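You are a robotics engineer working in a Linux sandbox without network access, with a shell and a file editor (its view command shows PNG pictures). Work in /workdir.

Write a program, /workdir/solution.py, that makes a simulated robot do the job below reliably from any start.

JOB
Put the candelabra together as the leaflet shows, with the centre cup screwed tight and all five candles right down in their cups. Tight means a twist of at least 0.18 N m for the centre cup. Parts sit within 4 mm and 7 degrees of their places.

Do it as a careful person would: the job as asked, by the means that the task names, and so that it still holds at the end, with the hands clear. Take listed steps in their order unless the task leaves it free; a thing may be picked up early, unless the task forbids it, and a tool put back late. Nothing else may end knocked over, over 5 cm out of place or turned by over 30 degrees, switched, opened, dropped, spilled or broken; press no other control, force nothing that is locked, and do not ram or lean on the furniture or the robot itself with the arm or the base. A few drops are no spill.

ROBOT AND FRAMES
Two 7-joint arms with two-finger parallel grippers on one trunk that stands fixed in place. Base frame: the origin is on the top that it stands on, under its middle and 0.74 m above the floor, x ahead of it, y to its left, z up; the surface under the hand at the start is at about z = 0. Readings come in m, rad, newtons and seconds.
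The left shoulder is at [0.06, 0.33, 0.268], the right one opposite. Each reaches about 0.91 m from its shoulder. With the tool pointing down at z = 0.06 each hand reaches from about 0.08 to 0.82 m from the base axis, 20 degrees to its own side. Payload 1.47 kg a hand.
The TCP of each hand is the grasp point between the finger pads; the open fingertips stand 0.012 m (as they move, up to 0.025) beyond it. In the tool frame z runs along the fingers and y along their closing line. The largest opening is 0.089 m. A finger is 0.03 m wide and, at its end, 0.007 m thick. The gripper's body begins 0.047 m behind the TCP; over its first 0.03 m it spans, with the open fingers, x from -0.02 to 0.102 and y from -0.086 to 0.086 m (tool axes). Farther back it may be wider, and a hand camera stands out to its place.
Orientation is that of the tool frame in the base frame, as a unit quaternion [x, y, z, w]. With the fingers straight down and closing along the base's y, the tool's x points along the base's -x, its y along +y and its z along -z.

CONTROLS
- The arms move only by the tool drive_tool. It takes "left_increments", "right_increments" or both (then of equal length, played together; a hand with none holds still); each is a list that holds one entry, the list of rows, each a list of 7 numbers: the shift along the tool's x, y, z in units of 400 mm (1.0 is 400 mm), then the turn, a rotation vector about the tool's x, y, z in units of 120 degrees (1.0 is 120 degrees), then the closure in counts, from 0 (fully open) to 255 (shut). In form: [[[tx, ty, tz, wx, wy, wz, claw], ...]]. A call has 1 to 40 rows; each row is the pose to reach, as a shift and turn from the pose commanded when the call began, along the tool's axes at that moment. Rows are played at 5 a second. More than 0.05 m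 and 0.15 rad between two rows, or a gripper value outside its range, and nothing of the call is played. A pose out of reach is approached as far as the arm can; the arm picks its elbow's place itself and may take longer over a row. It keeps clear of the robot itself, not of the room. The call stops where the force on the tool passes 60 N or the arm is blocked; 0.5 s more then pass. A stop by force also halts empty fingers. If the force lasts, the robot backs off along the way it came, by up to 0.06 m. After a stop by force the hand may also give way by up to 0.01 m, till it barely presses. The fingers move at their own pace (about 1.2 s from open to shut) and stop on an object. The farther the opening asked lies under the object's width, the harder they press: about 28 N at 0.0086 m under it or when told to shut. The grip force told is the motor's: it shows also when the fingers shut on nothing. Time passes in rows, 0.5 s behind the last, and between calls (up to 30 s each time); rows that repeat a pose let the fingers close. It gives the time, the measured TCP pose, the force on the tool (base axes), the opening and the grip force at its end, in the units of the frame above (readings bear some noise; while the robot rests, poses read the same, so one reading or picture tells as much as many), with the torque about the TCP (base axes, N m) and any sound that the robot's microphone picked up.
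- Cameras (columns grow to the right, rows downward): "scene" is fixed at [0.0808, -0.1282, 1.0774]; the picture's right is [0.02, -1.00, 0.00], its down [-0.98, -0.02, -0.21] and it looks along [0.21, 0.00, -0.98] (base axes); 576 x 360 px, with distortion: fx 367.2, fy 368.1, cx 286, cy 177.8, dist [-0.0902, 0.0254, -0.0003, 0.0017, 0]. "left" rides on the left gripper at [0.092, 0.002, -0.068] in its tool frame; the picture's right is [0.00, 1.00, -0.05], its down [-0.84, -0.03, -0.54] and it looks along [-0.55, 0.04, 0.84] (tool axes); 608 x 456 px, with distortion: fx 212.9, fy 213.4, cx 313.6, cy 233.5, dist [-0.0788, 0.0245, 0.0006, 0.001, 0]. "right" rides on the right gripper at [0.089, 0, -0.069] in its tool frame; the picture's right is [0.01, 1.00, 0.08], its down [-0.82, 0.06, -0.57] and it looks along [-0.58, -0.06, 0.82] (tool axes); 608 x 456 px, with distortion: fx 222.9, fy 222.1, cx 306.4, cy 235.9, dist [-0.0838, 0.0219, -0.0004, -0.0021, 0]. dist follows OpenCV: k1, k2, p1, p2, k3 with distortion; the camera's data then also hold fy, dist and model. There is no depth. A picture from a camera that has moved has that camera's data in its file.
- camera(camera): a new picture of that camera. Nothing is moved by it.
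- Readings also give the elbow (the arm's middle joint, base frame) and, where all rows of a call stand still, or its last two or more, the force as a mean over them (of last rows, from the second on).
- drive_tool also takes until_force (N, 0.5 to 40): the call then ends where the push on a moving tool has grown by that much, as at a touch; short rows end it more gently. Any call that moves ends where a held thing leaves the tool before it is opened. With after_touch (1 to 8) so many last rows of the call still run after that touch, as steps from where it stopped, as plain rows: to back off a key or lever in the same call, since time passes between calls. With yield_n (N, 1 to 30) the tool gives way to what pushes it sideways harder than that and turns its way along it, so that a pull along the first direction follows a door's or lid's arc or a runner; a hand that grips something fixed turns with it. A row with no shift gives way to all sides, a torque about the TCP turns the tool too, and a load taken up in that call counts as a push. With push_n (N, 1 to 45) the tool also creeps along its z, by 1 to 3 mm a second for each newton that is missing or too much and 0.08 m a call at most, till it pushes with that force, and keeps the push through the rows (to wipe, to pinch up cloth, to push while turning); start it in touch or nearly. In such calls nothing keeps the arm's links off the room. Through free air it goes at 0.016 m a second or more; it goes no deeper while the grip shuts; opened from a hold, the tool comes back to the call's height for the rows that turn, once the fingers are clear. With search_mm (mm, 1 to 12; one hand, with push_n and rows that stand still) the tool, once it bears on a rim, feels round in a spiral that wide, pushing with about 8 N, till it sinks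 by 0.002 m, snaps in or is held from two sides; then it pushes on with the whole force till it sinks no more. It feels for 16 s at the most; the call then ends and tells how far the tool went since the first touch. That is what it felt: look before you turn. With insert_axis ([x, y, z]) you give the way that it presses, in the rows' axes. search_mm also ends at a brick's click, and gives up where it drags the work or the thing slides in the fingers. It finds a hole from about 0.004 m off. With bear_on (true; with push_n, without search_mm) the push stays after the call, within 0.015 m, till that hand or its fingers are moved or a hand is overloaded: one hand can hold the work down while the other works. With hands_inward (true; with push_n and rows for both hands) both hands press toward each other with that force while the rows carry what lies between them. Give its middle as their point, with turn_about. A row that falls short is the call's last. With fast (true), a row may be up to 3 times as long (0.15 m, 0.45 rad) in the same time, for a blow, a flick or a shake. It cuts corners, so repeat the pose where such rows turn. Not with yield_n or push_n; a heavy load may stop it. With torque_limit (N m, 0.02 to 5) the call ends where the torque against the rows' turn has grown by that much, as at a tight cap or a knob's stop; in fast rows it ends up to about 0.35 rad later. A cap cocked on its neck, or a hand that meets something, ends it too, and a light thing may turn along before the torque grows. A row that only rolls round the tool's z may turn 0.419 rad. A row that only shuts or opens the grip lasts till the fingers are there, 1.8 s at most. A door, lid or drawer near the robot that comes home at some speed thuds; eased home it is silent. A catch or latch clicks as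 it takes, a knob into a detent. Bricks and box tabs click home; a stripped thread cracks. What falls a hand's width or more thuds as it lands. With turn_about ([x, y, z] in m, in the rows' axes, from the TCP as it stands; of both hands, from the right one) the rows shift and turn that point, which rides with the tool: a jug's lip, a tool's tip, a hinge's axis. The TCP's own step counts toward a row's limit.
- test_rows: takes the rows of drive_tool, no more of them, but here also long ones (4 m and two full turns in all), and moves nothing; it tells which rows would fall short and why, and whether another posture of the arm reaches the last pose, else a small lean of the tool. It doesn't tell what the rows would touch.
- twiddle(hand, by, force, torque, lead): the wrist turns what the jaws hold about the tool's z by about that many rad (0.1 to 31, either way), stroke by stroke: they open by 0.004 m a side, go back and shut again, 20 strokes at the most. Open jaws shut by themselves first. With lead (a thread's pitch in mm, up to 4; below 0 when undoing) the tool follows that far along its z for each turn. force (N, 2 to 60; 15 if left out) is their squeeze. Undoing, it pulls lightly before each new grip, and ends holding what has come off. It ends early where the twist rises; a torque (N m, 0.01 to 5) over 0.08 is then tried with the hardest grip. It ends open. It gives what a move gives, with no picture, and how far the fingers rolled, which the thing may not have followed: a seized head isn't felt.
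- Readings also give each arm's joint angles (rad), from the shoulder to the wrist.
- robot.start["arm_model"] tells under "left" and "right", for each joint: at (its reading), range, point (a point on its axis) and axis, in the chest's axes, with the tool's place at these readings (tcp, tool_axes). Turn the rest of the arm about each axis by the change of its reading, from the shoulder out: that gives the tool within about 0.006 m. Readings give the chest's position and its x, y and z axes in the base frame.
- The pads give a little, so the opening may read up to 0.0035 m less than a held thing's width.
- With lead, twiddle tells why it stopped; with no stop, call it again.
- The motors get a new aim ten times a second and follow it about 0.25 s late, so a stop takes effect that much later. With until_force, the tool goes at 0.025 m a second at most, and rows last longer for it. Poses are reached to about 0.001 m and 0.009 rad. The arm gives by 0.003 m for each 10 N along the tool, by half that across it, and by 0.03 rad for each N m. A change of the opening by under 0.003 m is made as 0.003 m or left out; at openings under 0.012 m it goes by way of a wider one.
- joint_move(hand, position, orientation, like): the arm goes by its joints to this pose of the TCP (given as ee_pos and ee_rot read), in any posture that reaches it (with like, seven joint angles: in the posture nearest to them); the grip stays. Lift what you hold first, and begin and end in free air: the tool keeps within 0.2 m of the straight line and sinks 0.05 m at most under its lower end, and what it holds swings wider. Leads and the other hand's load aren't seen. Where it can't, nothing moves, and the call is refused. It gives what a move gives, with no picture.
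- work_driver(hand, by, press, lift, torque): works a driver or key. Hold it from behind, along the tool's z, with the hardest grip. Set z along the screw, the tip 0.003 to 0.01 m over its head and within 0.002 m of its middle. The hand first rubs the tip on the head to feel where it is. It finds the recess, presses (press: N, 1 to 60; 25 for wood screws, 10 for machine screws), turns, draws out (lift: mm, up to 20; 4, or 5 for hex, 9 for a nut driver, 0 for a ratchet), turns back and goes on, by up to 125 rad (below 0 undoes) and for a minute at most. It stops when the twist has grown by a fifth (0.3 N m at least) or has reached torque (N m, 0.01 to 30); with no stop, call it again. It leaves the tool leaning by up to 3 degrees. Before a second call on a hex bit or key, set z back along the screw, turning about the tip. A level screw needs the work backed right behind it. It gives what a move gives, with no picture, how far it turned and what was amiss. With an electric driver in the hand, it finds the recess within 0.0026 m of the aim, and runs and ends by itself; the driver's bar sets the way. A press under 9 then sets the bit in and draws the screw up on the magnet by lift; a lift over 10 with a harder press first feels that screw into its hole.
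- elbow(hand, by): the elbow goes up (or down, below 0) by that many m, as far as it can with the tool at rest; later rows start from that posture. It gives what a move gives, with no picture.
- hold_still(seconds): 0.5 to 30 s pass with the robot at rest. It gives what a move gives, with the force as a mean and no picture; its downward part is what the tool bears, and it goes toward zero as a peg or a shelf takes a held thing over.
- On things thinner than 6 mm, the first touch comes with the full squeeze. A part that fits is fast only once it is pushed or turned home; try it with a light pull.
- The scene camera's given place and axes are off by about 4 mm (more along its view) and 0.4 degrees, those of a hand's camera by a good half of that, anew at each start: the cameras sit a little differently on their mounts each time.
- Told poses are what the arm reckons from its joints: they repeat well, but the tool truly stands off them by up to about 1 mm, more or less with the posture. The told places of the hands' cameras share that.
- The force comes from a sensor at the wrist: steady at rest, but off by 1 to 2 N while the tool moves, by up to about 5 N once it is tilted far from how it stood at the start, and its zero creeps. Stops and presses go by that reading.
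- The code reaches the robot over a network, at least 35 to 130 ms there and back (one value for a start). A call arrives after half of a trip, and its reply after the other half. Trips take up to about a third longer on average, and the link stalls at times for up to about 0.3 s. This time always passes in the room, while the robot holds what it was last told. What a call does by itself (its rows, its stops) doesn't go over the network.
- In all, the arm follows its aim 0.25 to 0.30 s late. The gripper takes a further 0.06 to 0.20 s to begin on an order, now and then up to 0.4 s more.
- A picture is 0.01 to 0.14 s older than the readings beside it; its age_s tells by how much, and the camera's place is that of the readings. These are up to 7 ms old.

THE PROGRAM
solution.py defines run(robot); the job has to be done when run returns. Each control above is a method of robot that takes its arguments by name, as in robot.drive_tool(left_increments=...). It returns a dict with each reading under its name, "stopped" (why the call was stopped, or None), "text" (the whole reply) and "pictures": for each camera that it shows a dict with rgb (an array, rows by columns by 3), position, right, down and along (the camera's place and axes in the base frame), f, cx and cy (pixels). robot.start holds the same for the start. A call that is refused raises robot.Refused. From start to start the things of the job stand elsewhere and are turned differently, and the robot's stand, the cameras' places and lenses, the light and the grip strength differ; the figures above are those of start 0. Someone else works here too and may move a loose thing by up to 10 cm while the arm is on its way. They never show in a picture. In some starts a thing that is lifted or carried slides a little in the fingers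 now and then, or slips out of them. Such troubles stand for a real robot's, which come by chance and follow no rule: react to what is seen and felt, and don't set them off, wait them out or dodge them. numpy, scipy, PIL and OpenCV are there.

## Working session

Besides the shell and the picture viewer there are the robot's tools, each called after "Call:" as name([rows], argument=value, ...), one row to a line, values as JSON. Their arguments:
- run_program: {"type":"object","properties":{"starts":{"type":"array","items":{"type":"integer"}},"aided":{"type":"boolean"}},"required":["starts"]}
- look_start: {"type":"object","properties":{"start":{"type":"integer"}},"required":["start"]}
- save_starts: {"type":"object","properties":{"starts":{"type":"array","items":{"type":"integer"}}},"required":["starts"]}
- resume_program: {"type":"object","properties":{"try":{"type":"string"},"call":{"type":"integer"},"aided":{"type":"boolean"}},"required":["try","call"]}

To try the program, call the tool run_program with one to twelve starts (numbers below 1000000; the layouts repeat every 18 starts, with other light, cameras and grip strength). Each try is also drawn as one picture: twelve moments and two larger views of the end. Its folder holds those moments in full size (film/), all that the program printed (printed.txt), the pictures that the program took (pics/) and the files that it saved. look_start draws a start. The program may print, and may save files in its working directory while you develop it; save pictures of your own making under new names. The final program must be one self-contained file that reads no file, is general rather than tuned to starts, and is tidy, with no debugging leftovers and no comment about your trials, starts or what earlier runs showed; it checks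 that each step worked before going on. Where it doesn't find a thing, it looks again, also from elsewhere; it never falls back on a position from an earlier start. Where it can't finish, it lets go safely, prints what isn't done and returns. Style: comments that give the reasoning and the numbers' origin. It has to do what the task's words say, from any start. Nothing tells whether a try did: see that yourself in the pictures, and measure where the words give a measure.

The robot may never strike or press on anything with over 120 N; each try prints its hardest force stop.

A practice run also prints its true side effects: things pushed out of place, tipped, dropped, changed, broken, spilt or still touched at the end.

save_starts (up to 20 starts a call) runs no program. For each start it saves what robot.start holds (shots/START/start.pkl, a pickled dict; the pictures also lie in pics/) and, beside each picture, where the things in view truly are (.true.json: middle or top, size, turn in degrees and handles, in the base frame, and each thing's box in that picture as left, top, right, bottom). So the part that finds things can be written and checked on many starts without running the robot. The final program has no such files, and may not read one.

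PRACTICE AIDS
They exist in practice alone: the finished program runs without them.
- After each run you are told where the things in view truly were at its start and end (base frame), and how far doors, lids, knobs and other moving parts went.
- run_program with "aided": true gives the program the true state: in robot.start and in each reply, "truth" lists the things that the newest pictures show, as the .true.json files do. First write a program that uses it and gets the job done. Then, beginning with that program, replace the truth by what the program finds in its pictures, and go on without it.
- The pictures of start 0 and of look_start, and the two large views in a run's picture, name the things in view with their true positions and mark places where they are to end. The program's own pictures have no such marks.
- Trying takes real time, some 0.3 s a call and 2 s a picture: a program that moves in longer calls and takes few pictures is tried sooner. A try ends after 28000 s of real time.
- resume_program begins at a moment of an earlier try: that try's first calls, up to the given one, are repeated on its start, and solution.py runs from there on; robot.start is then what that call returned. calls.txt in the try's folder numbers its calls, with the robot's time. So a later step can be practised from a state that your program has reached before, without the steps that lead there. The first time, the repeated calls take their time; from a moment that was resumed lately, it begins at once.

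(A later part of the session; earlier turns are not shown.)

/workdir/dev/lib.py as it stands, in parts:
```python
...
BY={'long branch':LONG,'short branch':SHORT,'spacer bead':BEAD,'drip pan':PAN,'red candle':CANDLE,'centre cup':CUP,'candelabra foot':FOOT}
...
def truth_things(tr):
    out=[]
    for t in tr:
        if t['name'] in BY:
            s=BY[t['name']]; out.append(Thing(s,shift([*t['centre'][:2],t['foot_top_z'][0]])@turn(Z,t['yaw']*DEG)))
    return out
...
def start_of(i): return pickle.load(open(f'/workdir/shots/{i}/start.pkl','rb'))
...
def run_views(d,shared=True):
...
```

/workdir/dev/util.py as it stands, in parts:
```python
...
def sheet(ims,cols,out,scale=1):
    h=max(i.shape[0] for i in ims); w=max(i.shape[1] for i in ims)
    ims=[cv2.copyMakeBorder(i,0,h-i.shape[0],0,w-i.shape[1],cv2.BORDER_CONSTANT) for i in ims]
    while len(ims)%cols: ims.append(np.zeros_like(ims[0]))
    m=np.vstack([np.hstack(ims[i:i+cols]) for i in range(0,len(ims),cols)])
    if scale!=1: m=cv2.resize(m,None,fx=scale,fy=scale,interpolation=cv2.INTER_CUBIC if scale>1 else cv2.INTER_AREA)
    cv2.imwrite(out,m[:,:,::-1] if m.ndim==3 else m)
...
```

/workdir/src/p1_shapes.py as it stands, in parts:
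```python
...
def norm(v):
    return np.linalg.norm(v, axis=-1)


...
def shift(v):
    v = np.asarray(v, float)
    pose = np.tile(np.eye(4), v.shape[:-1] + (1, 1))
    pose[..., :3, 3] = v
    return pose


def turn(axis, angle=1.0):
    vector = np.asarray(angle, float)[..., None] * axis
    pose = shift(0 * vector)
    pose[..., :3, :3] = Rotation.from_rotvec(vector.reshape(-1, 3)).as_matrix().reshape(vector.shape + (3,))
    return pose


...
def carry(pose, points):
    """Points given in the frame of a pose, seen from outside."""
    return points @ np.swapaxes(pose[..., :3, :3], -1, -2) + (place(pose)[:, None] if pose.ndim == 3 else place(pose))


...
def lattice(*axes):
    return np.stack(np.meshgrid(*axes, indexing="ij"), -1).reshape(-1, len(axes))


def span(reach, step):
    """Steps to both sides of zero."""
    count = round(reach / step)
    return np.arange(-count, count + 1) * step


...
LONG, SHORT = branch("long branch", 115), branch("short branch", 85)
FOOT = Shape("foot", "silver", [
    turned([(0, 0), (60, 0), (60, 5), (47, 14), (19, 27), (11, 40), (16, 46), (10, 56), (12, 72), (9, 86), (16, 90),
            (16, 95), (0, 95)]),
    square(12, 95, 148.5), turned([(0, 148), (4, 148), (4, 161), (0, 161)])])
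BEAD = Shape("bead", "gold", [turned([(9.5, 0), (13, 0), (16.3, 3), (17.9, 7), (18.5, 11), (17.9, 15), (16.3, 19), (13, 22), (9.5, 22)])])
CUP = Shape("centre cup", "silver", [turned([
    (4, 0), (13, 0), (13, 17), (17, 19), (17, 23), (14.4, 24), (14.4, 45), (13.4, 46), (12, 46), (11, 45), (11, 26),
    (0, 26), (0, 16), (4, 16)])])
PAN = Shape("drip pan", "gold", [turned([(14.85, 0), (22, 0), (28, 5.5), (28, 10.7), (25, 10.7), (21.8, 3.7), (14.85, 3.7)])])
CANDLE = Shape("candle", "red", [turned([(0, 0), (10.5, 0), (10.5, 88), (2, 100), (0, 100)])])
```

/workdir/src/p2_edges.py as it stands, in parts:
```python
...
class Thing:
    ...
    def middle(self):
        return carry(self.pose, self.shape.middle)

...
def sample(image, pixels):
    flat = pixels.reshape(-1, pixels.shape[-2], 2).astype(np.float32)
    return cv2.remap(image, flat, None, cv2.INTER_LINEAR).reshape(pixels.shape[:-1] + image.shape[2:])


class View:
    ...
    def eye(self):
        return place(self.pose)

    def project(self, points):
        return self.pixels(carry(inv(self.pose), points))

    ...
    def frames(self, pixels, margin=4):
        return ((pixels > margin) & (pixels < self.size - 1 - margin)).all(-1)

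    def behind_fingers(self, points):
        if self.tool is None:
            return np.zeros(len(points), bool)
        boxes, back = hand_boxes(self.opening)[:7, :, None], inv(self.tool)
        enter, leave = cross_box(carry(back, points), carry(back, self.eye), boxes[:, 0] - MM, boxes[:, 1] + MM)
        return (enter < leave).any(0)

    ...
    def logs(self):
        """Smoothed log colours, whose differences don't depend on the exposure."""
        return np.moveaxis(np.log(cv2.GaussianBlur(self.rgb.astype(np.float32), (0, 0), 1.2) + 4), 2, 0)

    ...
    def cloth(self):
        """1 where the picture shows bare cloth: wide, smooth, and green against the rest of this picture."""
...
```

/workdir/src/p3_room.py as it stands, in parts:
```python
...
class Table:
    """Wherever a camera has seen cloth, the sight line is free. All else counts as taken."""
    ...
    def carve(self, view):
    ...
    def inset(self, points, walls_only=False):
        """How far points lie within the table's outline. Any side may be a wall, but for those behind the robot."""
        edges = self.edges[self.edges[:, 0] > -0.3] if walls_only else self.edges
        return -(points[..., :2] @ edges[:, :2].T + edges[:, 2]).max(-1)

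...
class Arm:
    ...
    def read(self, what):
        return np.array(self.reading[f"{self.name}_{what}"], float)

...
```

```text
start 32: the program ran to its end; ended at 47 s after 35 calls; force stops 0; side effects: none; picture: runs/014_start32/film.png
truly, at the start (base frame, m): long branch middle [0.474, -0.023, 0.011], turned 75.0 degrees; spacer bead middle [0.215, -0.269, 0.001], turned -16.0 degrees; short branch middle [0.454, -0.392, 0.011], turned -175.0 degrees; drip pan middle [0.397, -0.063, -0.004], turned 129.0 degrees; drip pan middle [0.232, 0.029, -0.004], turned -65.0 degrees; drip pan middle [0.495, -0.249, -0.004], turned 151.0 degrees; drip pan middle [0.379, 0.143, -0.004], turned 90.0 degrees; red candle middle [0.217, -0.396, 0.044], turned -9.0 degrees; red candle middle [0.213, -0.456, 0.044], turned 168.0 degrees; red candle middle [0.208, -0.515, 0.044], turned -52.0 degrees; red candle middle [0.275, -0.43, 0.044], turned -19.0 degrees; red candle middle [0.27, -0.49, 0.044], turned -92.0 degrees; centre cup middle [0.191, -0.162, 0.007], turned 73.0 degrees; leaflet middle [0.699, -0.035, 0.123], turned -95.0 degrees; candelabra foot middle [0.369, -0.259, 0.071], turned -67.0 degrees; candle holder block middle [0.243, -0.458, 0.002], turned -95.0 degrees
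truly, at the end (base frame, m): long branch middle [0.474, -0.023, 0.011], turned 75.0 degrees; spacer bead middle [0.215, -0.269, 0.001], turned -16.0 degrees; short branch middle [0.454, -0.392, 0.011], turned -175.0 degrees; drip pan middle [0.397, -0.063, -0.004], turned 129.0 degrees; drip pan middle [0.232, 0.029, -0.004], turned -65.0 degrees; drip pan middle [0.495, -0.249, -0.004], turned 151.0 degrees; drip pan middle [0.379, 0.143, -0.004], turned 90.0 degrees; red candle middle [0.217, -0.396, 0.044], turned -9.0 degrees; red candle middle [0.213, -0.456, 0.044], turned 168.0 degrees; red candle middle [0.208, -0.515, 0.044], turned -52.0 degrees; red candle middle [0.275, -0.43, 0.044], turned -19.0 degrees; red candle middle [0.27, -0.49, 0.044], turned -92.0 degrees; centre cup middle [0.191, -0.162, 0.007], turned 73.0 degrees; wadding tin middle [0.696, 0.292, 0.016], turned -58.0 degrees; candle holder block middle [0.243, -0.458, 0.002], turned -95.0 degrees; leaflet middle [0.699, -0.035, 0.123], turned -95.0 degrees
                                                                                                                                                                                                                                                                                                                                                                                                                                                                                                                                                                                                                                                                                                                                                                                                                                                                                                                                                                                                                                                                                                                                                                                                                                                                                                                                                                                                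                                                                                                                                                                                                                                                                                                                                                                                                                                                                                                                                                                                                                                                                                                                                                                                                                                                                                                                                                                                                                                                                                                                                                                           
cpu 4 calls 33 views 13

start 33: the program ran to its end; ended at 60 s after 45 calls; force stops 0; side effects: none; picture: runs/014_start33/film.png
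truly, at the start (base frame, m): long branch middle [0.585, 0.228, 0.012], turned -129.0 degrees; spacer bead middle [0.271, 0.312, 0.002], turned -80.0 degrees; short branch middle [0.331, -0.186, 0.012], turned 111.0 degrees; drip pan middle [0.412, 0.258, -0.003], turned -40.0 degrees; drip pan middle [0.559, 0.407, -0.003], turned -20.0 degrees; drip pan middle [0.39, -0.044, -0.003], turned 8.0 degrees; drip pan middle [0.384, 0.396, -0.003], turned 111.0 degrees; red candle middle [0.195, 0.007, 0.045], turned -156.0 degrees; red candle middle [0.152, -0.035, 0.045], turned -108.0 degrees; red candle middle [0.108, -0.077, 0.045], turned 28.0 degrees; red candle middle [0.215, -0.057, 0.045], turned -50.0 degrees; red candle middle [0.172, -0.099, 0.045], turned -96.0 degrees; centre cup middle [0.246, 0.115, 0.014], turned -109.0 degrees; candelabra foot middle [0.375, 0.105, 0.072], turned -120.0 degrees; candle holder block middle [0.172, -0.056, 0.003], turned -136.0 degrees; leaflet middle [0.728, 0.128, 0.124], turned -135.0 degrees
truly, at the end (base frame, m): long branch middle [0.585, 0.228, 0.012], turned -129.0 degrees; spacer bead middle [0.271, 0.312, 0.002], turned -80.0 degrees; short branch middle [0.331, -0.186, 0.012], turned 111.0 degrees; drip pan middle [0.412, 0.258, -0.003], turned -40.0 degrees; drip pan middle [0.559, 0.407, -0.003], turned -20.0 degrees; drip pan middle [0.39, -0.044, -0.003], turned 8.0 degrees; drip pan middle [0.384, 0.396, -0.003], turned 111.0 degrees; red candle middle [0.195, 0.007, 0.045], turned -156.0 degrees; red candle middle [0.152, -0.035, 0.045], turned -108.0 degrees; red candle middle [0.108, -0.077, 0.045], turned 28.0 degrees; red candle middle [0.215, -0.057, 0.045], turned -50.0 degrees; red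 candle middle [0.172, -0.099, 0.045], turned -96.0 degrees; centre cup middle [0.246, 0.115, 0.014], turned -109.0 degrees; wax taper tin middle [0.341, -0.406, 0.057], turned -175.0 degrees; silver polish tin middle [0.319, -0.526, 0.042], turned -75.0 degrees
                                                                                                                                                                                                                                                                                                                                                                                                                                                                                                                                                                                                                                                                                                                                                                                                                                                                                                                                                                                                                                                                                                                                                                                                                                                                                                                                                                                                                                                                                                                                                                                                                                                                                                                                                                                                                                                                                                                                                                                                                                                                                                                                                                                                                         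                                                                                                                                                                                                                                                                                                                                                  
cpu 4 calls 45 views 19

start 34: the program ran to its end; ended at 42 s after 33 calls; force stops 0; side effects: none; picture: runs/014_start34/film.png
truly, at the start (base frame, m): long branch middle [0.436, 0.071, 0.013], turned -84.0 degrees; spacer bead middle [0.145, 0.071, 0.003], turned -62.0 degrees; short branch middle [0.639, -0.224, 0.013], turned -62.0 degrees; drip pan middle [0.345, 0.179, -0.002], turned -158.0 degrees; drip pan middle [0.341, 0.002, -0.002], turned 99.0 degrees; drip pan middle [0.477, -0.143, -0.002], turned -8.0 degrees; drip pan middle [0.237, 0.012, -0.002], turned -37.0 degrees; red candle middle [0.266, -0.335, 0.046], turned -88.0 degrees; red candle middle [0.269, -0.395, 0.046], turned -103.0 degrees; red candle middle [0.272, -0.455, 0.046], turned -46.0 degrees; red candle middle [0.328, -0.362, 0.046], turned 26.0 degrees; red candle middle [0.331, -0.422, 0.046], turned 109.0 degrees; centre cup middle [0.394, -0.273, 0.015], turned -112.0 degrees; leaflet middle [0.589, 0.142, 0.125], turned -84.0 degrees; candelabra foot middle [0.339, -0.154, 0.073], turned -35.0 degrees; candle holder block middle [0.299, -0.393, 0.004], turned -87.0 degrees
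truly, at the end (base frame, m): long branch middle [0.436, 0.071, 0.013], turned -84.0 degrees; spacer bead middle [0.145, 0.071, 0.003], turned -62.0 degrees; short branch middle [0.639, -0.224, 0.013], turned -62.0 degrees; drip pan middle [0.345, 0.179, -0.002], turned -158.0 degrees; drip pan middle [0.341, 0.002, -0.002], turned 99.0 degrees; drip pan middle [0.477, -0.143, -0.002], turned -8.0 degrees; drip pan middle [0.237, 0.012, -0.002], turned -37.0 degrees; red candle middle [0.266, -0.335, 0.046], turned -88.0 degrees; red candle middle [0.269, -0.395, 0.046], turned -103.0 degrees; red candle middle [0.272, -0.455, 0.046], turned -46.0 degrees; red candle middle [0.328, -0.362, 0.046], turned 26.0 degrees; red candle middle [0.331, -0.422, 0.046], turned 109.0 degrees; centre cup middle [0.394, -0.273, 0.015], turned -112.0 degrees; leaflet middle [0.589, 0.142, 0.125], turned -84.0 degrees; candle holder block middle [0.299, -0.393, 0.004], turned -87.0 degrees; candelabra foot middle [0.339, -0.154, 0.073], turned -35.0 degrees
                                                                                                                                                                                                                                                                                                                                                                                                                                                                                                                                                                                                                                                                                                                                                                                                                                                                                                                                                                                                                                                                                                                                                                                                                                                                                                                                                                                         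                                                                                                                                                                                                                                                                                                                                                                                                                                                                                                                                                                                                                                                                                                                                                                                                                                                                                                                                                                                                                                                                                                                                                                                  
cpu 3 calls 33 views 13

start 35: the program ran to its end; ended at 46 s after 31 calls; force stops 0; side effects: none; picture: runs/014_start35/film.png
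truly, at the start (base frame, m): long branch middle [0.671, 0.184, 0.013], turned -125.0 degrees; spacer bead middle [0.313, 0.276, 0.003], turned 80.0 degrees; short branch middle [0.399, -0.106, 0.013], turned -151.0 degrees; drip pan middle [0.565, 0.366, -0.003], turned 16.0 degrees; drip pan middle [0.548, 0.264, -0.003], turned 94.0 degrees; drip pan middle [0.68, 0.379, -0.003], turned 43.0 degrees; drip pan middle [0.372, 0.21, -0.003], turned -117.0 degrees; red candle middle [0.264, 0.011, 0.046], turned -29.0 degrees; red candle middle [0.216, -0.025, 0.046], turned -160.0 degrees; red candle middle [0.167, -0.06, 0.046], turned -15.0 degrees; red candle middle [0.275, -0.056, 0.046], turned -118.0 degrees; red candle middle [0.227, -0.091, 0.046], turned -110.0 degrees; centre cup middle [0.33, 0.028, 0.009], turned 139.0 degrees; candelabra foot middle [0.445, 0.13, 0.072], turned -85.0 degrees; candle holder block middle [0.233, -0.049, 0.004], turned -144.0 degrees; leaflet middle [0.821, 0.111, 0.124], turned -130.0 degrees
truly, at the end (base frame, m): long branch middle [0.671, 0.184, 0.013], turned -125.0 degrees; spacer bead middle [0.313, 0.276, 0.003], turned 80.0 degrees; short branch middle [0.399, -0.106, 0.013], turned -151.0 degrees; drip pan middle [0.565, 0.366, -0.003], turned 16.0 degrees; drip pan middle [0.548, 0.264, -0.003], turned 94.0 degrees; drip pan middle [0.68, 0.379, -0.003], turned 43.0 degrees; drip pan middle [0.372, 0.21, -0.003], turned -117.0 degrees; red candle middle [0.264, 0.011, 0.046], turned -29.0 degrees; red candle middle [0.216, -0.025, 0.046], turned -160.0 degrees; red candle middle [0.167, -0.06, 0.046], turned -15.0 degrees; red candle middle [0.275, -0.056, 0.046], turned -118.0 degrees; centre cup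 middle [0.33, 0.028, 0.009], turned 139.0 degrees; wax taper tin middle [0.363, -0.419, 0.058], turned -98.0 degrees
                                                                                                                                                                                                                                                                                                                                                                                                                                                                                                                                                                                                                                                                                                                                                                                                                                                                                                                                                                                                                                                                                                                                                                                                                                                                                                                                                                                                                                                                                                                                                                                                                                                                                                                                                                                                                                                                                                                                                                                                                                                                                                                                                                                                                                                                                                                                                                          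                                                                                                                                                                                                 
cpu 3 calls 31 views 15
```

```bash
cd /workdir && for i in 27 28 29 30 31 32 33 34 35; do echo == $i; grep -E "TROUBLE|survey" runs/014_start$i/printed.txt | awk '{printf "%s | ", $0} END {print ""}' | sed -E 's/survey //g; s/ +0\. +\]/]/g; s/(True|False) ([0-9]+\.[0-9])[0-9]*/\1/g; s/arm did not get there: it found no way there; nothing moved/NOWAY/g' | cut -c1-700; done; head -20 runs/013_start25/printed.txt | cut -c1-250; head -8 runs/013_start21/printed.txt | cut -c1-250; grep -n -B1 -A1 -i "refus\|no way" runs/013_start21/calls.txt | cut -c1-400 | head -20; head -5 runs/013_start21/calls.txt | cut -c1-400
cat > /tmp/a.py <<'E'
exec(open('dev/lib.py').read())
V,M,L=run_views('runs/013_start25')
sheet([start_of(25)['pictures']['scene']['rgb']]+[v.rgb for v in V],4,'view/a.png',0.7)
E
python3 /tmp/a.py
```

```text
== 27
[ 0.58 -0.08] False | [ 0.38 -0.08] False | [ 0.38 -0.28] False | [0.58 0.1] True | [0.38 0.1] True | [0.18 0.1] True | [0.18 0.3] True | [0.38 0.3] True | [0.58 0.3] True | [0.58 0.5] True | [0.38 0.5] True | [0.18 0.5] True | 
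== 28
[ 0.58 -0.08] True | [ 0.38 -0.08] True | [ 0.18 -0.08] True | [ 0.18 -0.28] False | [ 0.38 -0.28] True | [0.58 0.1] True | [0.38 0.1] True | [0.18 0.1] True | [0.18 0.3] True | [0.38 0.3] True | [0.58 0.3] True | [0.58 0.5] True | [0.38 0.5] True | [0.18 0.5] True | 
== 29
[ 0.58 -0.08] True | [ 0.38 -0.08] True | [ 0.18 -0.08] True | [ 0.18 -0.28] True | [ 0.38 -0.28] True | [ 0.18 -0.5] True | [0.58 0.1] True | [0.38 0.1] True | [0.18 0.1] True | [0.18 0.3] True | [0.38 0.3] True | [0.58 0.3] True | [0.58 0.5] True | [0.38 0.5] True | [0.18 0.5] True | 
== 30
[ 0.58 -0.08] True | [ 0.38 -0.08] True | [ 0.18 -0.08] True | [ 0.18 -0.28] True | [ 0.38 -0.28] True | [ 0.58 -0.28] True | [ 0.38 -0.5] True | [0.58 0.1] True | [0.38 0.1] True | [0.18 0.1] True | [0.18 0.3] True | [0.38 0.3] True | [0.58 0.3] True | [0.58 0.5] True | [0.38 0.5] True | [0.18 0.5] True | 
== 31
[ 0.58 -0.08] True | [ 0.38 -0.08] True | [ 0.18 -0.08] False | [ 0.18 -0.28] False | [ 0.38 -0.28] False | [0.58 0.1] True |   TROUBLE no free way for the left hand | [0.38 0.1] True | [0.18 0.1] True | [0.18 0.3] True | [0.38 0.3] True | [0.58 0.3] True | [0.58 0.5] True | [0.38 0.5] True | [0.18 0.5] True | 
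== 32
  TROUBLE the right NOWAY |   TROUBLE the right NOWAY | [ 0.58 -0.08] False | [ 0.38 -0.08] True | [ 0.18 -0.08] True | [ 0.18 -0.28] True | [ 0.38 -0.28] True | [ 0.58 -0.28] True | [ 0.58 -0.5] True | [ 0.38 -0.5] True | [ 0.18 -0.5] True | [0.58 0.1] True | [0.38 0.1] True | [0.18 0.1] False | [0.18 0.3] False | [0.38 0.3] False | [0.58 0.3] True | 
== 33
[ 0.58 -0.08] True | [ 0.38 -0.08] True | [ 0.18 -0.08] True | [ 0.18 -0.28] True | [ 0.38 -0.28] True | [ 0.58 -0.28] True | [ 0.38 -0.5] True | [ 0.18 -0.5] True | [0.58 0.1] True | [0.38 0.1] True | [0.18 0.1] True | [0.18 0.3] True | [0.38 0.3] True | [0.58 0.3] True | [0.58 0.5] True | [0.38 0.5] True | [0.18 0.5] True | 
== 34
[ 0.58 -0.08] True | [ 0.38 -0.08] True | [ 0.18 -0.08] True | [ 0.18 -0.28] True | [ 0.38 -0.28] True | [ 0.58 -0.28] True | [ 0.58 -0.5] True | [ 0.38 -0.5] True | [ 0.18 -0.5] True | [0.58 0.1] True | [0.38 0.1] True | [0.18 0.1] False | [0.18 0.3] False | [0.38 0.3] False | 
== 35
[ 0.58 -0.08] True | [ 0.38 -0.08] True | [ 0.18 -0.08] True | [ 0.18 -0.28] False | [ 0.38 -0.28] True | [ 0.58 -0.28] True | [0.58 0.1] True | [0.38 0.1] True | [0.18 0.1] True | [0.18 0.3] True | [0.38 0.3] True | [0.58 0.3] True | [0.58 0.5] True | [0.38 0.5] True | 
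  [1] look 0 left
  [2] look 1 right
    [3] travel<look_at r [459.2  38.8 314. ] e [ 0.3 -0.3  0.7] yaw -119.9 lean 9.8 F [-0.1 -0.3 -0.3] M [ 0.03 -0.02  0.01] op 88.9 q [ 0.8  0.3  0.   1.5 -0.2  1.5 -0.2] t 3.5  
    [4] travel<look_at r [528.2  -1.  306.7] e [ 0.1 -0.5 -0.2] yaw 119.9 lean 19.9 F [-0.1  0.1  0. ] M [ 0.   -0.02  0.01] op 88.9 q [ 0.8  0.4 -0.   1.3 -0.3  1.5  1.8] t 6.6  
  [5] look 2 right
survey [ 0.58 -0.08  0.  ] True 0.22790667800000008
    [6] travel<look_at r [374.5  14.6 307.5] e [-0.3 -0.2  0.6] yaw 90.2 lean 20.2 F [-0.2  0.   0.4] M [ 0.02 -0.01  0.01] op 88.9 q [ 0.9  0.2  0.   1.6 -0.2  1.7  2.5] t 8.4  
  [7] look 3 right
survey [ 0.38 -0.08  0.  ] True 0.20247389299999985
survey [ 0.18 -0.08  0.  ] False 0.041721174999999944
survey [ 0.18 -0.28  0.  ] False 0.038608207000000005
survey [ 0.38 -0.28  0.  ] False 0.054325732000000126
    [8] travel<look_at l [517.6 341.  323.5] e [0.  0.7 0.1] yaw -74.5 lean 8.1 F [0.1 0.  0. ] M [0.01 0.03 0.  ] op 88.9 q [-0.2 -0.1  0.2  1.9 -0.1  1.3  1.9] t 11.3  
  TROUBLE the left arm did not get there: it found no way there; nothing moved
  TROUBLE the left arm did not get there: it found no way there; nothing moved
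survey [0.58 0.1  0.  ] False 0.3302260160000001
    [9] travel<look_at l [464.8 224.3 308.5] e [-0.9  0.8 -0.3] yaw 173.1 lean 6.0 F [-0.2  0.1 -0.3] M [-0.01 -0.03  0.  ] op 88.9 q [ 0.1 -0.2  0.1  2.   0.1  1.3  0. ] t 14.8  
  TROUBLE the left arm did not get there: it found no way there; nothing moved
    [10] travel<look_at l [436.6 167.4 306.2] e [0.4 0.7 0.4] yaw 167.0 lean 12.6 F [-0.2 -0.2 -0.7] M [ 0.01 -0.02  0.  ] op 88.9 q [ 0.3 -0.2  0.   2.   0.2  1.4  0. ] t 16.8  
    [11] travel<look_at l [436.9 167.4 306. ] e [0.7 0.6 0.2] yaw 35.6 lean 12.7 F [-0.1  0.3 -1. ] M [-0.07  0.01  0.01] op 88.9 q [ 0.3 -0.2 -0.   2.   0.2  1.4 -2.3] t 20.1  
  [1] look 0 left
  [2] look 1 right
    [3] travel<look_at r [ 340.1 -658.8  314.2] e [1.5 0.9 0.3] yaw 59.3 lean 7.1 F [0.2 0.2 0.5] M [0.   0.   0.01] op 88.7 q [-0.8 -0.2  0.   2.1 -0.1  1.2  1.3] t 2.1  
    [4] travel<look_at r [ 513.9 -410.2  306.6] e [-0.2  1.2 -0.7] yaw 119.1 lean 13.4 F [ 0.1 -0.1 -0.5] M [ 0.01 -0.02  0.01] op 88.7 q [-0.1 -0.2  0.   2.1 -0.2  1.1  1. ] t 3.7  
  TROUBLE the right arm did not get there: it found no way there; nothing moved
  TROUBLE the right arm did not get there: it found no way there; nothing moved
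survey [ 0.58 -0.08  0.  ] False 0.3347284999999999
    [5] travel<look_at r [ 376.1 -265.5  300. ] e [ 0.7 -0.3 -0.3] yaw 128.6 lean 10.2 F [-0.2 -0.5  0.5] M [ 0.06 -0.01  0.01] op 88.7 q [ 0.2 -0.7 -0.   2.5  0.1  1.2  1. ] t 6.3  
1 0.1 s camera
2 0.1 s camera
3 2.1 s joint_move
4 3.7 s joint_move
5 6.3 s joint_move
```

View /workdir/view/a.png

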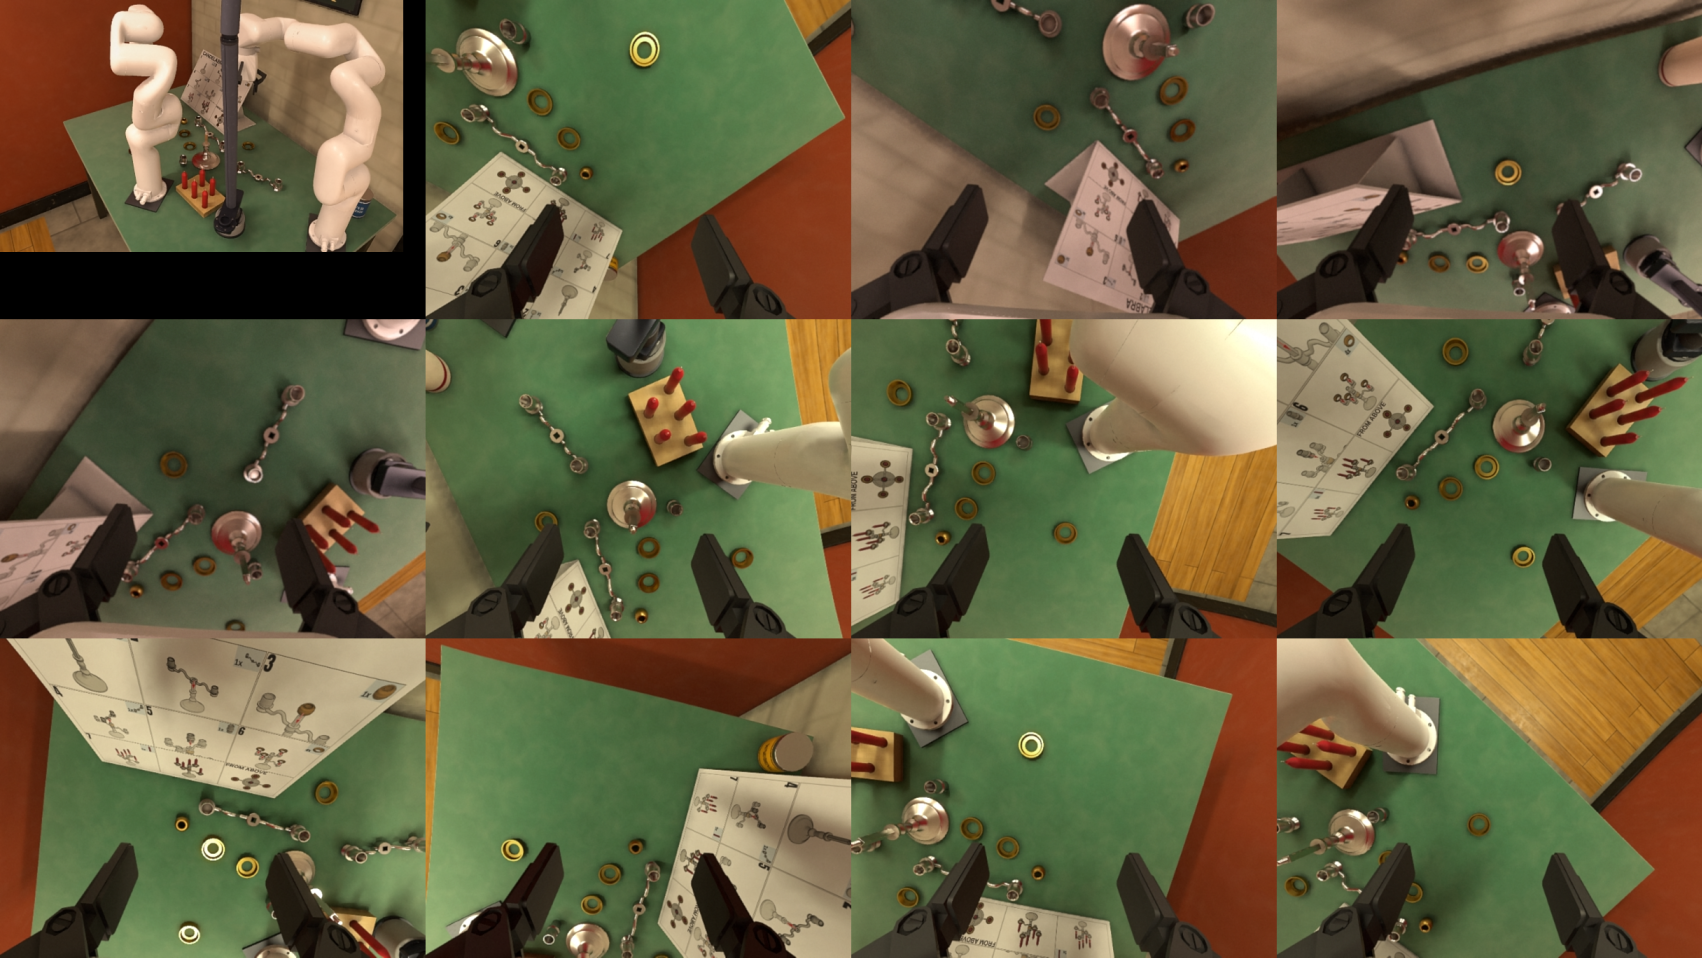

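```bash
cd /workdir && cat >> dev/lib.py <<'E'
RUNS=[f'/workdir/runs/013_start{i}' for i in range(18,27)]+[f'/workdir/runs/014_start{i}' for i in range(27,36)]
def all_truth(V):
    out=[]
    for v in V:
        for t in v.truth or []:
            if not any(t['name']==o['name'] and norm(np.array(t['centre'])-o['centre'])<0.005 for o in out): out.append(t)
    return out
def true_level(tr): return [t['foot_top_z'][0] for t in tr if t['name']=='candelabra foot'][0]
E
cat > /tmp/a.py <<'E'
exec(open('dev/lib.py').read())
st={}
for d in RUNS:
    V,M,L=run_views(d); tr=all_truth(V)
    if d==RUNS[0]:
        for t in tr:
            if t['name'] in('centre cup',) or t['name'] not in BY: print(t)
    T=truth_things(tr); print(d[-2:],len(T),[ (t['name'],t['size']) for t in tr if t['name'] not in BY and 'tin' in t['name']] if d in RUNS[:3] else '',end=' ')
    for t in T: t.c=[]
    for v in V:
        r,g,b=v.logs(); c=np.dstack([r-g,g-b]); ref=np.median(c[v.cloth>0],0)
        for t in T:
            pts=t.cloud; px=v.project(pts); ok=v.frames(px)&~v.behind_fingers(pts)
            if ok.mean()>0.9: t.c.append(np.r_[np.median(sample(c,px[ok]),0)-ref,np.median(sample(c,px[ok]),0)])
    print([len(t.c) for t in T])
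    for t in T:
        if t.c: st.setdefault(t.shape.name,[]).append(np.median(t.c,0))
for k,c in st.items(): print(k,np.percentile(c,[0,10,50,90,100],axis=0).T.round(2).tolist())
E
python3 /tmp/a.py
```

```text
{'name': 'centre cup', 'centre': [0.399, 0.139, 0.016], 'size': [0.034, 0.034, 0.046], 'yaw': -124.0, 'tilt': 90, 'foot_top_z': [-0.001, 0.034]}
{'name': 'candle holder block', 'centre': [0.307, -0.431, 0.012], 'size': [0.17, 0.11, 0.024], 'yaw': -81.0, 'tilt': 0, 'foot_top_z': [0.0, 0.024]}
{'name': 'leaflet', 'centre': [0.684, 0.095, 0.132], 'size': [0.42, 0.193, 0.265], 'yaw': -91.0, 'tilt': 0, 'foot_top_z': [0.0, 0.265]}
{'name': 'wax taper tin', 'centre': [0.698, -0.535, 0.066], 'size': [0.082, 0.082, 0.132], 'yaw': -103.0, 'tilt': 0, 'foot_top_z': [0.0, 0.132]}
{'name': 'silver polish tin', 'centre': [0.677, -0.767, 0.051], 'size': [0.072, 0.072, 0.102], 'yaw': -137.0, 'tilt': 0, 'foot_top_z': [0.0, 0.102]}
{'name': 'wadding tin', 'centre': [0.741, 0.39, 0.026], 'size': [0.082, 0.082, 0.052], 'yaw': -106.0, 'tilt': 0, 'foot_top_z': [0.0, 0.052]}
18 14 [('wax taper tin', [0.082, 0.082, 0.132]), ('silver polish tin', [0.072, 0.072, 0.102]), ('wadding tin', [0.082, 0.082, 0.052])] [7, 10, 6, 8, 10, 9, 7, 6, 6, 6, 7, 6, 7, 12]
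19 14 [('wax taper tin', [0.082, 0.082, 0.132]), ('silver polish tin', [0.072, 0.072, 0.102])] [8, 13, 11, 9, 10, 10, 14, 10, 9, 9, 10, 10, 14, 10]
20 14 [('wax taper tin', [0.082, 0.082, 0.132]), ('silver polish tin', [0.072, 0.072, 0.102])] [4, 8, 5, 9, 6, 10, 8, 6, 4, 3, 5, 4, 8, 8]
21 14  [7, 8, 4, 8, 7, 7, 8, 7, 4, 4, 4, 4, 9, 7]
22 14  [5, 11, 8, 12, 11, 9, 9, 7, 6, 5, 7, 11, 9, 7]
23 14  [7, 11, 10, 10, 12, 9, 13, 7, 6, 6, 9, 7, 13, 11]
24 14  [5, 12, 5, 8, 10, 10, 11, 8, 6, 6, 7, 6, 8, 10]
25 14  [7, 9, 2, 8, 7, 9, 10, 4, 5, 3, 4, 3, 10, 9]
26 14  [6, 4, 8, 7, 12, 9, 11, 10, 8, 6, 7, 8, 6, 10]
27 14  [7, 9, 6, 6, 8, 9, 9, 3, 2, 1, 3, 1, 8, 7]
28 14  [8, 7, 11, 13, 9, 7, 8, 7, 6, 4, 6, 6, 10, 9]
29 14  [7, 11, 8, 11, 10, 12, 10, 5, 5, 6, 5, 5, 10, 11]
30 14  [7, 9, 11, 9, 6, 7, 10, 9, 8, 6, 7, 7, 11, 8]
31 14  [7, 11, 7, 11, 9, 9, 7, 6, 6, 4, 6, 4, 8, 8]
32 14  [7, 9, 8, 9, 6, 10, 8, 9, 6, 4, 8, 6, 7, 6]
33 14  [5, 12, 8, 11, 8, 14, 11, 9, 6, 6, 7, 7, 12, 9]
34 14  [8, 5, 8, 9, 9, 11, 9, 10, 9, 7, 9, 8, 6, 8]
35 14  [5, 10, 7, 10, 12, 9, 10, 9, 8, 6, 8, 7, 9, 9]
long branch [[0.25, 0.29, 0.33, 0.39, 0.43], [-0.21, -0.15, -0.07, 0.01, 0.04], [0.11, 0.13, 0.17, 0.21, 0.22], [0.18, 0.19, 0.28, 0.34, 0.35]]
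bead [[0.34, 0.37, 0.46, 0.53, 0.58], [0.17, 0.29, 0.45, 0.68, 0.76], [0.2, 0.21, 0.28, 0.36, 0.41], [0.56, 0.65, 0.82, 0.98, 1.08]]
short branch [[0.24, 0.27, 0.31, 0.36, 0.37], [-0.2, -0.15, -0.06, 0.0, 0.04], [0.09, 0.12, 0.16, 0.2, 0.21], [0.19, 0.21, 0.29, 0.32, 0.38]]
drip pan [[0.4, 0.47, 0.53, 0.67, 0.73], [0.2, 0.3, 0.45, 0.63, 0.77], [0.12, 0.26, 0.37, 0.46, 0.56], [0.59, 0.64, 0.78, 1.01, 1.13]]
candle [[0.85, 0.91, 1.0, 1.19, 1.24], [-0.31, -0.17, 0.04, 0.35, 0.45], [0.65, 0.75, 0.85, 1.04, 1.17], [0.01, 0.16, 0.38, 0.73, 0.8]]
centre cup [[0.19, 0.23, 0.28, 0.36, 0.43], [-0.27, -0.18, -0.03, 0.03, 0.1], [0.01, 0.06, 0.11, 0.21, 0.27], [0.17, 0.19, 0.31, 0.37, 0.39]]
foot [[0.27, 0.3, 0.36, 0.41, 0.46], [-0.25, -0.2, -0.09, -0.06, -0.0], [0.1, 0.15, 0.19, 0.22, 0.27], [0.12, 0.16, 0.23, 0.32, 0.34]]
```

```bash
cd /workdir && cat > src/p4_find.py <<'E'


# ---------------------------------------------------------------------------
# Finding the parts
# ---------------------------------------------------------------------------

UPRIGHT, LYING, INVERTED = np.eye(4), turn(X, np.pi / 2), turn(X, np.pi)
# How each part can rest, with the turn after which it looks the same from afar (0: round).
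RESTS = {FOOT: [(UPRIGHT, 0)],
         LONG: [(UPRIGHT, np.pi), (LYING, 2 * np.pi)],
         SHORT: [(UPRIGHT, np.pi), (LYING, 2 * np.pi)],
         CANDLE: [(UPRIGHT, 0), (LYING, 2 * np.pi)],
         PAN: [(UPRIGHT, 0), (INVERTED, 0)],
         CUP: [(UPRIGHT, 0), (INVERTED, 0), (LYING, 2 * np.pi)],
         BEAD: [(UPRIGHT, 0), (LYING, np.pi)]}


class Relief:
    """Level slices through the room above the table that tell where the pictures agree on something solid."""

    CELL = 0.003
    LAYERS = (0.008, 0.024, 0.04, 0.072)

    def __init__(self, table, views):
        self.level = table.level
        xs, ys = 0.38 + span(0.48, self.CELL), span(0.85, self.CELL)
        self.cells = lattice(xs, ys, [table.level]).reshape(len(xs), len(ys), 3)
        within = table.inset(self.cells) > 0
        points = self.cells[within] + np.array(self.LAYERS)[:, None, None] * Z
        votes = np.zeros(points.shape)
        for view in views:
            red, green, _ = view.logs()
            pixels = view.project(points)
            framed = view.frames(pixels)
            column, row = pixels[framed].round().astype(int).T
            votes[framed] += np.c_[np.ones(len(row)), view.cloth[row, column], (red - green)[row, column] > 0.6]
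        self.solid, self.red = np.zeros((2, len(self.LAYERS), len(xs), len(ys)), np.float32)
        self.solid[:, within] = (1 - 2.5 * votes[..., 1] / (votes[..., 0] + 0.1)).clip(0, None)
        self.red[:, within] = votes[..., 2] / (votes[..., 0] + 0.1) * self.solid[:, within]

    def proposals(self, shape, rest, period, count):
        """The poses at which the part's cross-sections are best filled and best set off from their surroundings."""
        poses = turn(Z, np.arange(0, period or 1e-3, 0.007 / max(shape.high - shape.middle))) @ rest @ shift(-shape.middle)
        poses = shift(-carry(poses[0], shape.points)[:, 2].min() * Z) @ poses
        half = int(norm(shape.high - shape.middle) / self.CELL) + 7
        best, which = np.zeros(self.cells.shape[:2], np.float32), np.zeros(self.cells.shape[:2], int)
        for index, cloud in enumerate(carry(poses, shape.cloud)):
            scores = []
            for z, layer in zip(self.LAYERS, self.red if shape is CANDLE else self.solid):
                section = np.zeros((2 * half + 1,) * 2, bool)
                section[tuple((cloud[abs(cloud[:, 2] - z) < 0.005, :2].T / self.CELL).round().astype(int) + half)] = True
                if section.any():
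                    away = ndimage.distance_transform_edt(~ndimage.binary_fill_holes(ndimage.binary_dilation(section)))
                    inner, ring = away == 0, (away > 1.5) & (away < 4.5)
                    scores.append(cv2.filter2D(layer, -1, inner / inner.sum() - ring / ring.sum()))
            score = np.mean(scores, 0)
            which[score > best] = index
            best = np.maximum(best, score)
        peaks = (best == ndimage.maximum_filter(best, 9)) & (best > 0.2)
        order = np.argsort(-best[peaks])[:count]
        self.scores = best[peaks][order]
        return shift(self.cells[peaks][order]) @ poses[which[peaks][order]]
E
cat > /tmp/a.py <<'E'
exec(open('dev/lib.py').read())
ims=[]
for d in RUNS:
    V,M,L=run_views(d); tr=all_truth(V); tb=Table(); tb.level=-0.005
    for v in V: tb.carve(v)
    t0=time.time(); R=Relief(tb,V); t1=time.time()
    if d[-2:] in('18','25','27'): ims+=[(np.dstack([R.solid[0],R.solid[1],R.solid[3]])*255).astype(np.uint8)[::-1,::-1],(np.dstack([R.red[0],R.red[2],R.red[3]])*255).astype(np.uint8)[::-1,::-1]]
    s=d[-2:]+' '
    for name,shape in BY.items():
        ts=[t for t in tr if t['name']==name]
        rest,per=RESTS[shape][-1 if ts[0]['tilt']>45 else 0]
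        P=R.proposals(shape,rest,per,40); mids=carry(P,shape.middle[None])[:,0]
        s+=name[:6]+(str(ts[0]['tilt']) if ts[0]['tilt'] else '')+' '
        for t in ts:
            e=norm((mids-t['centre'])[:,:2]); k=e.argmin(); s+='%d(%.0f,%.0f) '%(k,e[k]*1000,R.scores[k]*10)
    print(s,'%.1f %.1f'%(t1-t0,time.time()-t1))
sheet(ims,2,'view/a.png',1.2)
E
python3 /tmp/a.py
```

```text
18 long b 0(3,5) short  0(3,5) spacer 0(4,8) drip p 4(2,8) 2(4,8) 5(2,7) 6(1,7) red ca 1(2,4) 0(2,4) 2(0,4) 3(2,4) 7(2,3) centre90 2(2,7) candel 27(23,3)  3.3 4.0
19 long b 0(3,7) short  0(4,6) spacer 0(2,9) drip p 1(2,9) 2(3,9) 3(3,8) 0(1,9) red ca 0(3,5) 2(3,4) 1(0,5) 3(3,4) 4(2,4) centre90 0(5,8) candel 1(4,4)  3.7 4.3
20 long b 0(3,5) short  0(2,6) spacer 0(4,9) drip p 1(5,8) 3(3,8) 0(3,8) 4(3,8) red ca 0(5,4) 2(4,4) 1(8,4) 3(4,3) 5(4,3) centre90 1(3,7) candel 9(18,3)  0.9 3.7
21 long b 0(3,5) short  0(2,6) spacer 0(4,9) drip p 8(6,7) 3(3,7) 0(4,8) 2(3,8) red ca 1(0,4) 4(0,4) 0(4,4) 2(1,4) 3(1,4) centre 0(1,8) candel 19(3,3)  1.4 3.6
22 long b 0(2,6) short  0(3,7) spacer 0(1,9) drip p 1(3,8) 0(5,9) 3(1,7) 2(3,8) red ca 2(2,3) 4(4,3) 3(1,3) 0(4,3) 1(1,3) centre 5(4,5) candel 13(3,3)  2.7 3.7
23 long b 0(4,4) short  0(4,5) spacer 0(3,8) drip p 12(8,6) 4(6,7) 9(9,6) 10(7,6) red ca 3(1,3) 6(3,3) 2(2,3) 0(3,4) 1(1,3) centre 0(1,7) candel 11(27,3)  2.7 3.6
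24 long b 3(6,3) short  0(5,5) spacer 0(3,7) drip p 4(4,8) 1(3,8) 2(3,8) 0(3,9) red ca 0(1,5) 2(2,4) 3(2,4) 1(2,5) 4(1,4) centre90 5(1,6) candel 1(5,4)  1.8 4.1
25 long b 0(4,5) short  0(2,5) spacer 0(2,8) drip p 7(2,7) 4(2,7) 3(3,8) 2(6,8) red ca 2(4,3) 5(4,3) 6(8,3) 0(2,3) 1(4,3) centre 0(2,6) candel 5(23,3)  0.9 4.5
26 long b 0(1,6) short  0(5,6) spacer 0(3,8) drip p 1(3,9) 0(1,9) 3(2,9) 2(3,9) red ca 0(6,5) 2(4,5) 1(4,5) 3(3,5) 4(3,4) centre90 6(4,6) candel 6(4,3)  2.6 5.3
27 long b 0(5,5) short  0(3,5) spacer 0(2,7) drip p 12(6,6) 4(2,7) 7(1,7) 9(7,6) red ca 2(6,3) 9(28,2) 4(18,3) 0(8,4) 1(16,4) centre90 1(11,7) candel 10(26,3)  2.5 5.3
28 long b 0(4,5) short  0(4,6) spacer 0(4,8) drip p 0(2,9) 4(2,7) 5(1,7) 8(0,7) red ca 4(5,3) 1(5,4) 3(7,3) 0(4,4) 2(6,3) centre 0(3,8) candel 10(22,3)  2.5 3.8
29 long b 0(3,6) short  0(7,4) spacer 0(4,9) drip p 0(3,8) 4(4,7) 9(5,6) 6(3,7) red ca 5(2,3) 2(4,4) 3(6,4) 0(1,5) 1(4,4) centre 0(2,8) candel 24(3,3)  1.9 3.5
30 long b 0(2,5) short  0(1,6) spacer 0(1,8) drip p 3(3,8) 0(0,9) 1(2,9) 2(2,9) red ca 3(2,4) 1(2,5) 4(3,4) 0(0,5) 2(1,4) centre 0(4,7) candel 8(5,3)  1.7 4.0
31 long b 0(2,5) short  0(5,4) spacer 0(5,6) drip p 4(4,7) 11(6,6) 9(2,6) 6(4,7) red ca 2(6,3) 5(7,3) 4(7,3) 0(6,3) 6(6,3) centre90 2(1,6) candel 15(4,3)  1.3 5.0
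32 long b 0(1,6) short  0(3,5) spacer 0(4,8) drip p 0(2,9) 2(2,9) 5(4,7) 1(2,9) red ca 0(4,4) 4(4,4) 2(4,4) 1(4,4) 3(4,4) centre90 0(4,8) candel 16(4,3)  1.0 4.5
33 long b 0(4,5) short  0(4,6) spacer 0(4,8) drip p 1(3,8) 2(2,8) 3(1,8) 0(4,9) red ca 1(4,4) 4(6,3) 2(7,4) 0(6,4) 3(6,3) centre 0(2,8) candel 16(3,3)  1.7 3.8
34 long b 0(3,6) short  0(7,6) spacer 1(4,7) drip p 1(5,9) 0(2,9) 3(1,9) 2(2,9) red ca 0(1,5) 3(1,5) 4(3,5) 1(2,5) 2(2,5) centre 0(2,7) candel 6(7,3)  0.9 4.0
35 long b 0(1,5) short  0(2,6) spacer 0(5,8) drip p 1(3,9) 0(3,9) 2(4,9) 3(2,8) red ca 3(1,4) 1(1,4) 4(0,4) 0(3,5) 2(2,4) centre90 11(5,6) candel 1(7,4)  1.6 4.2
```

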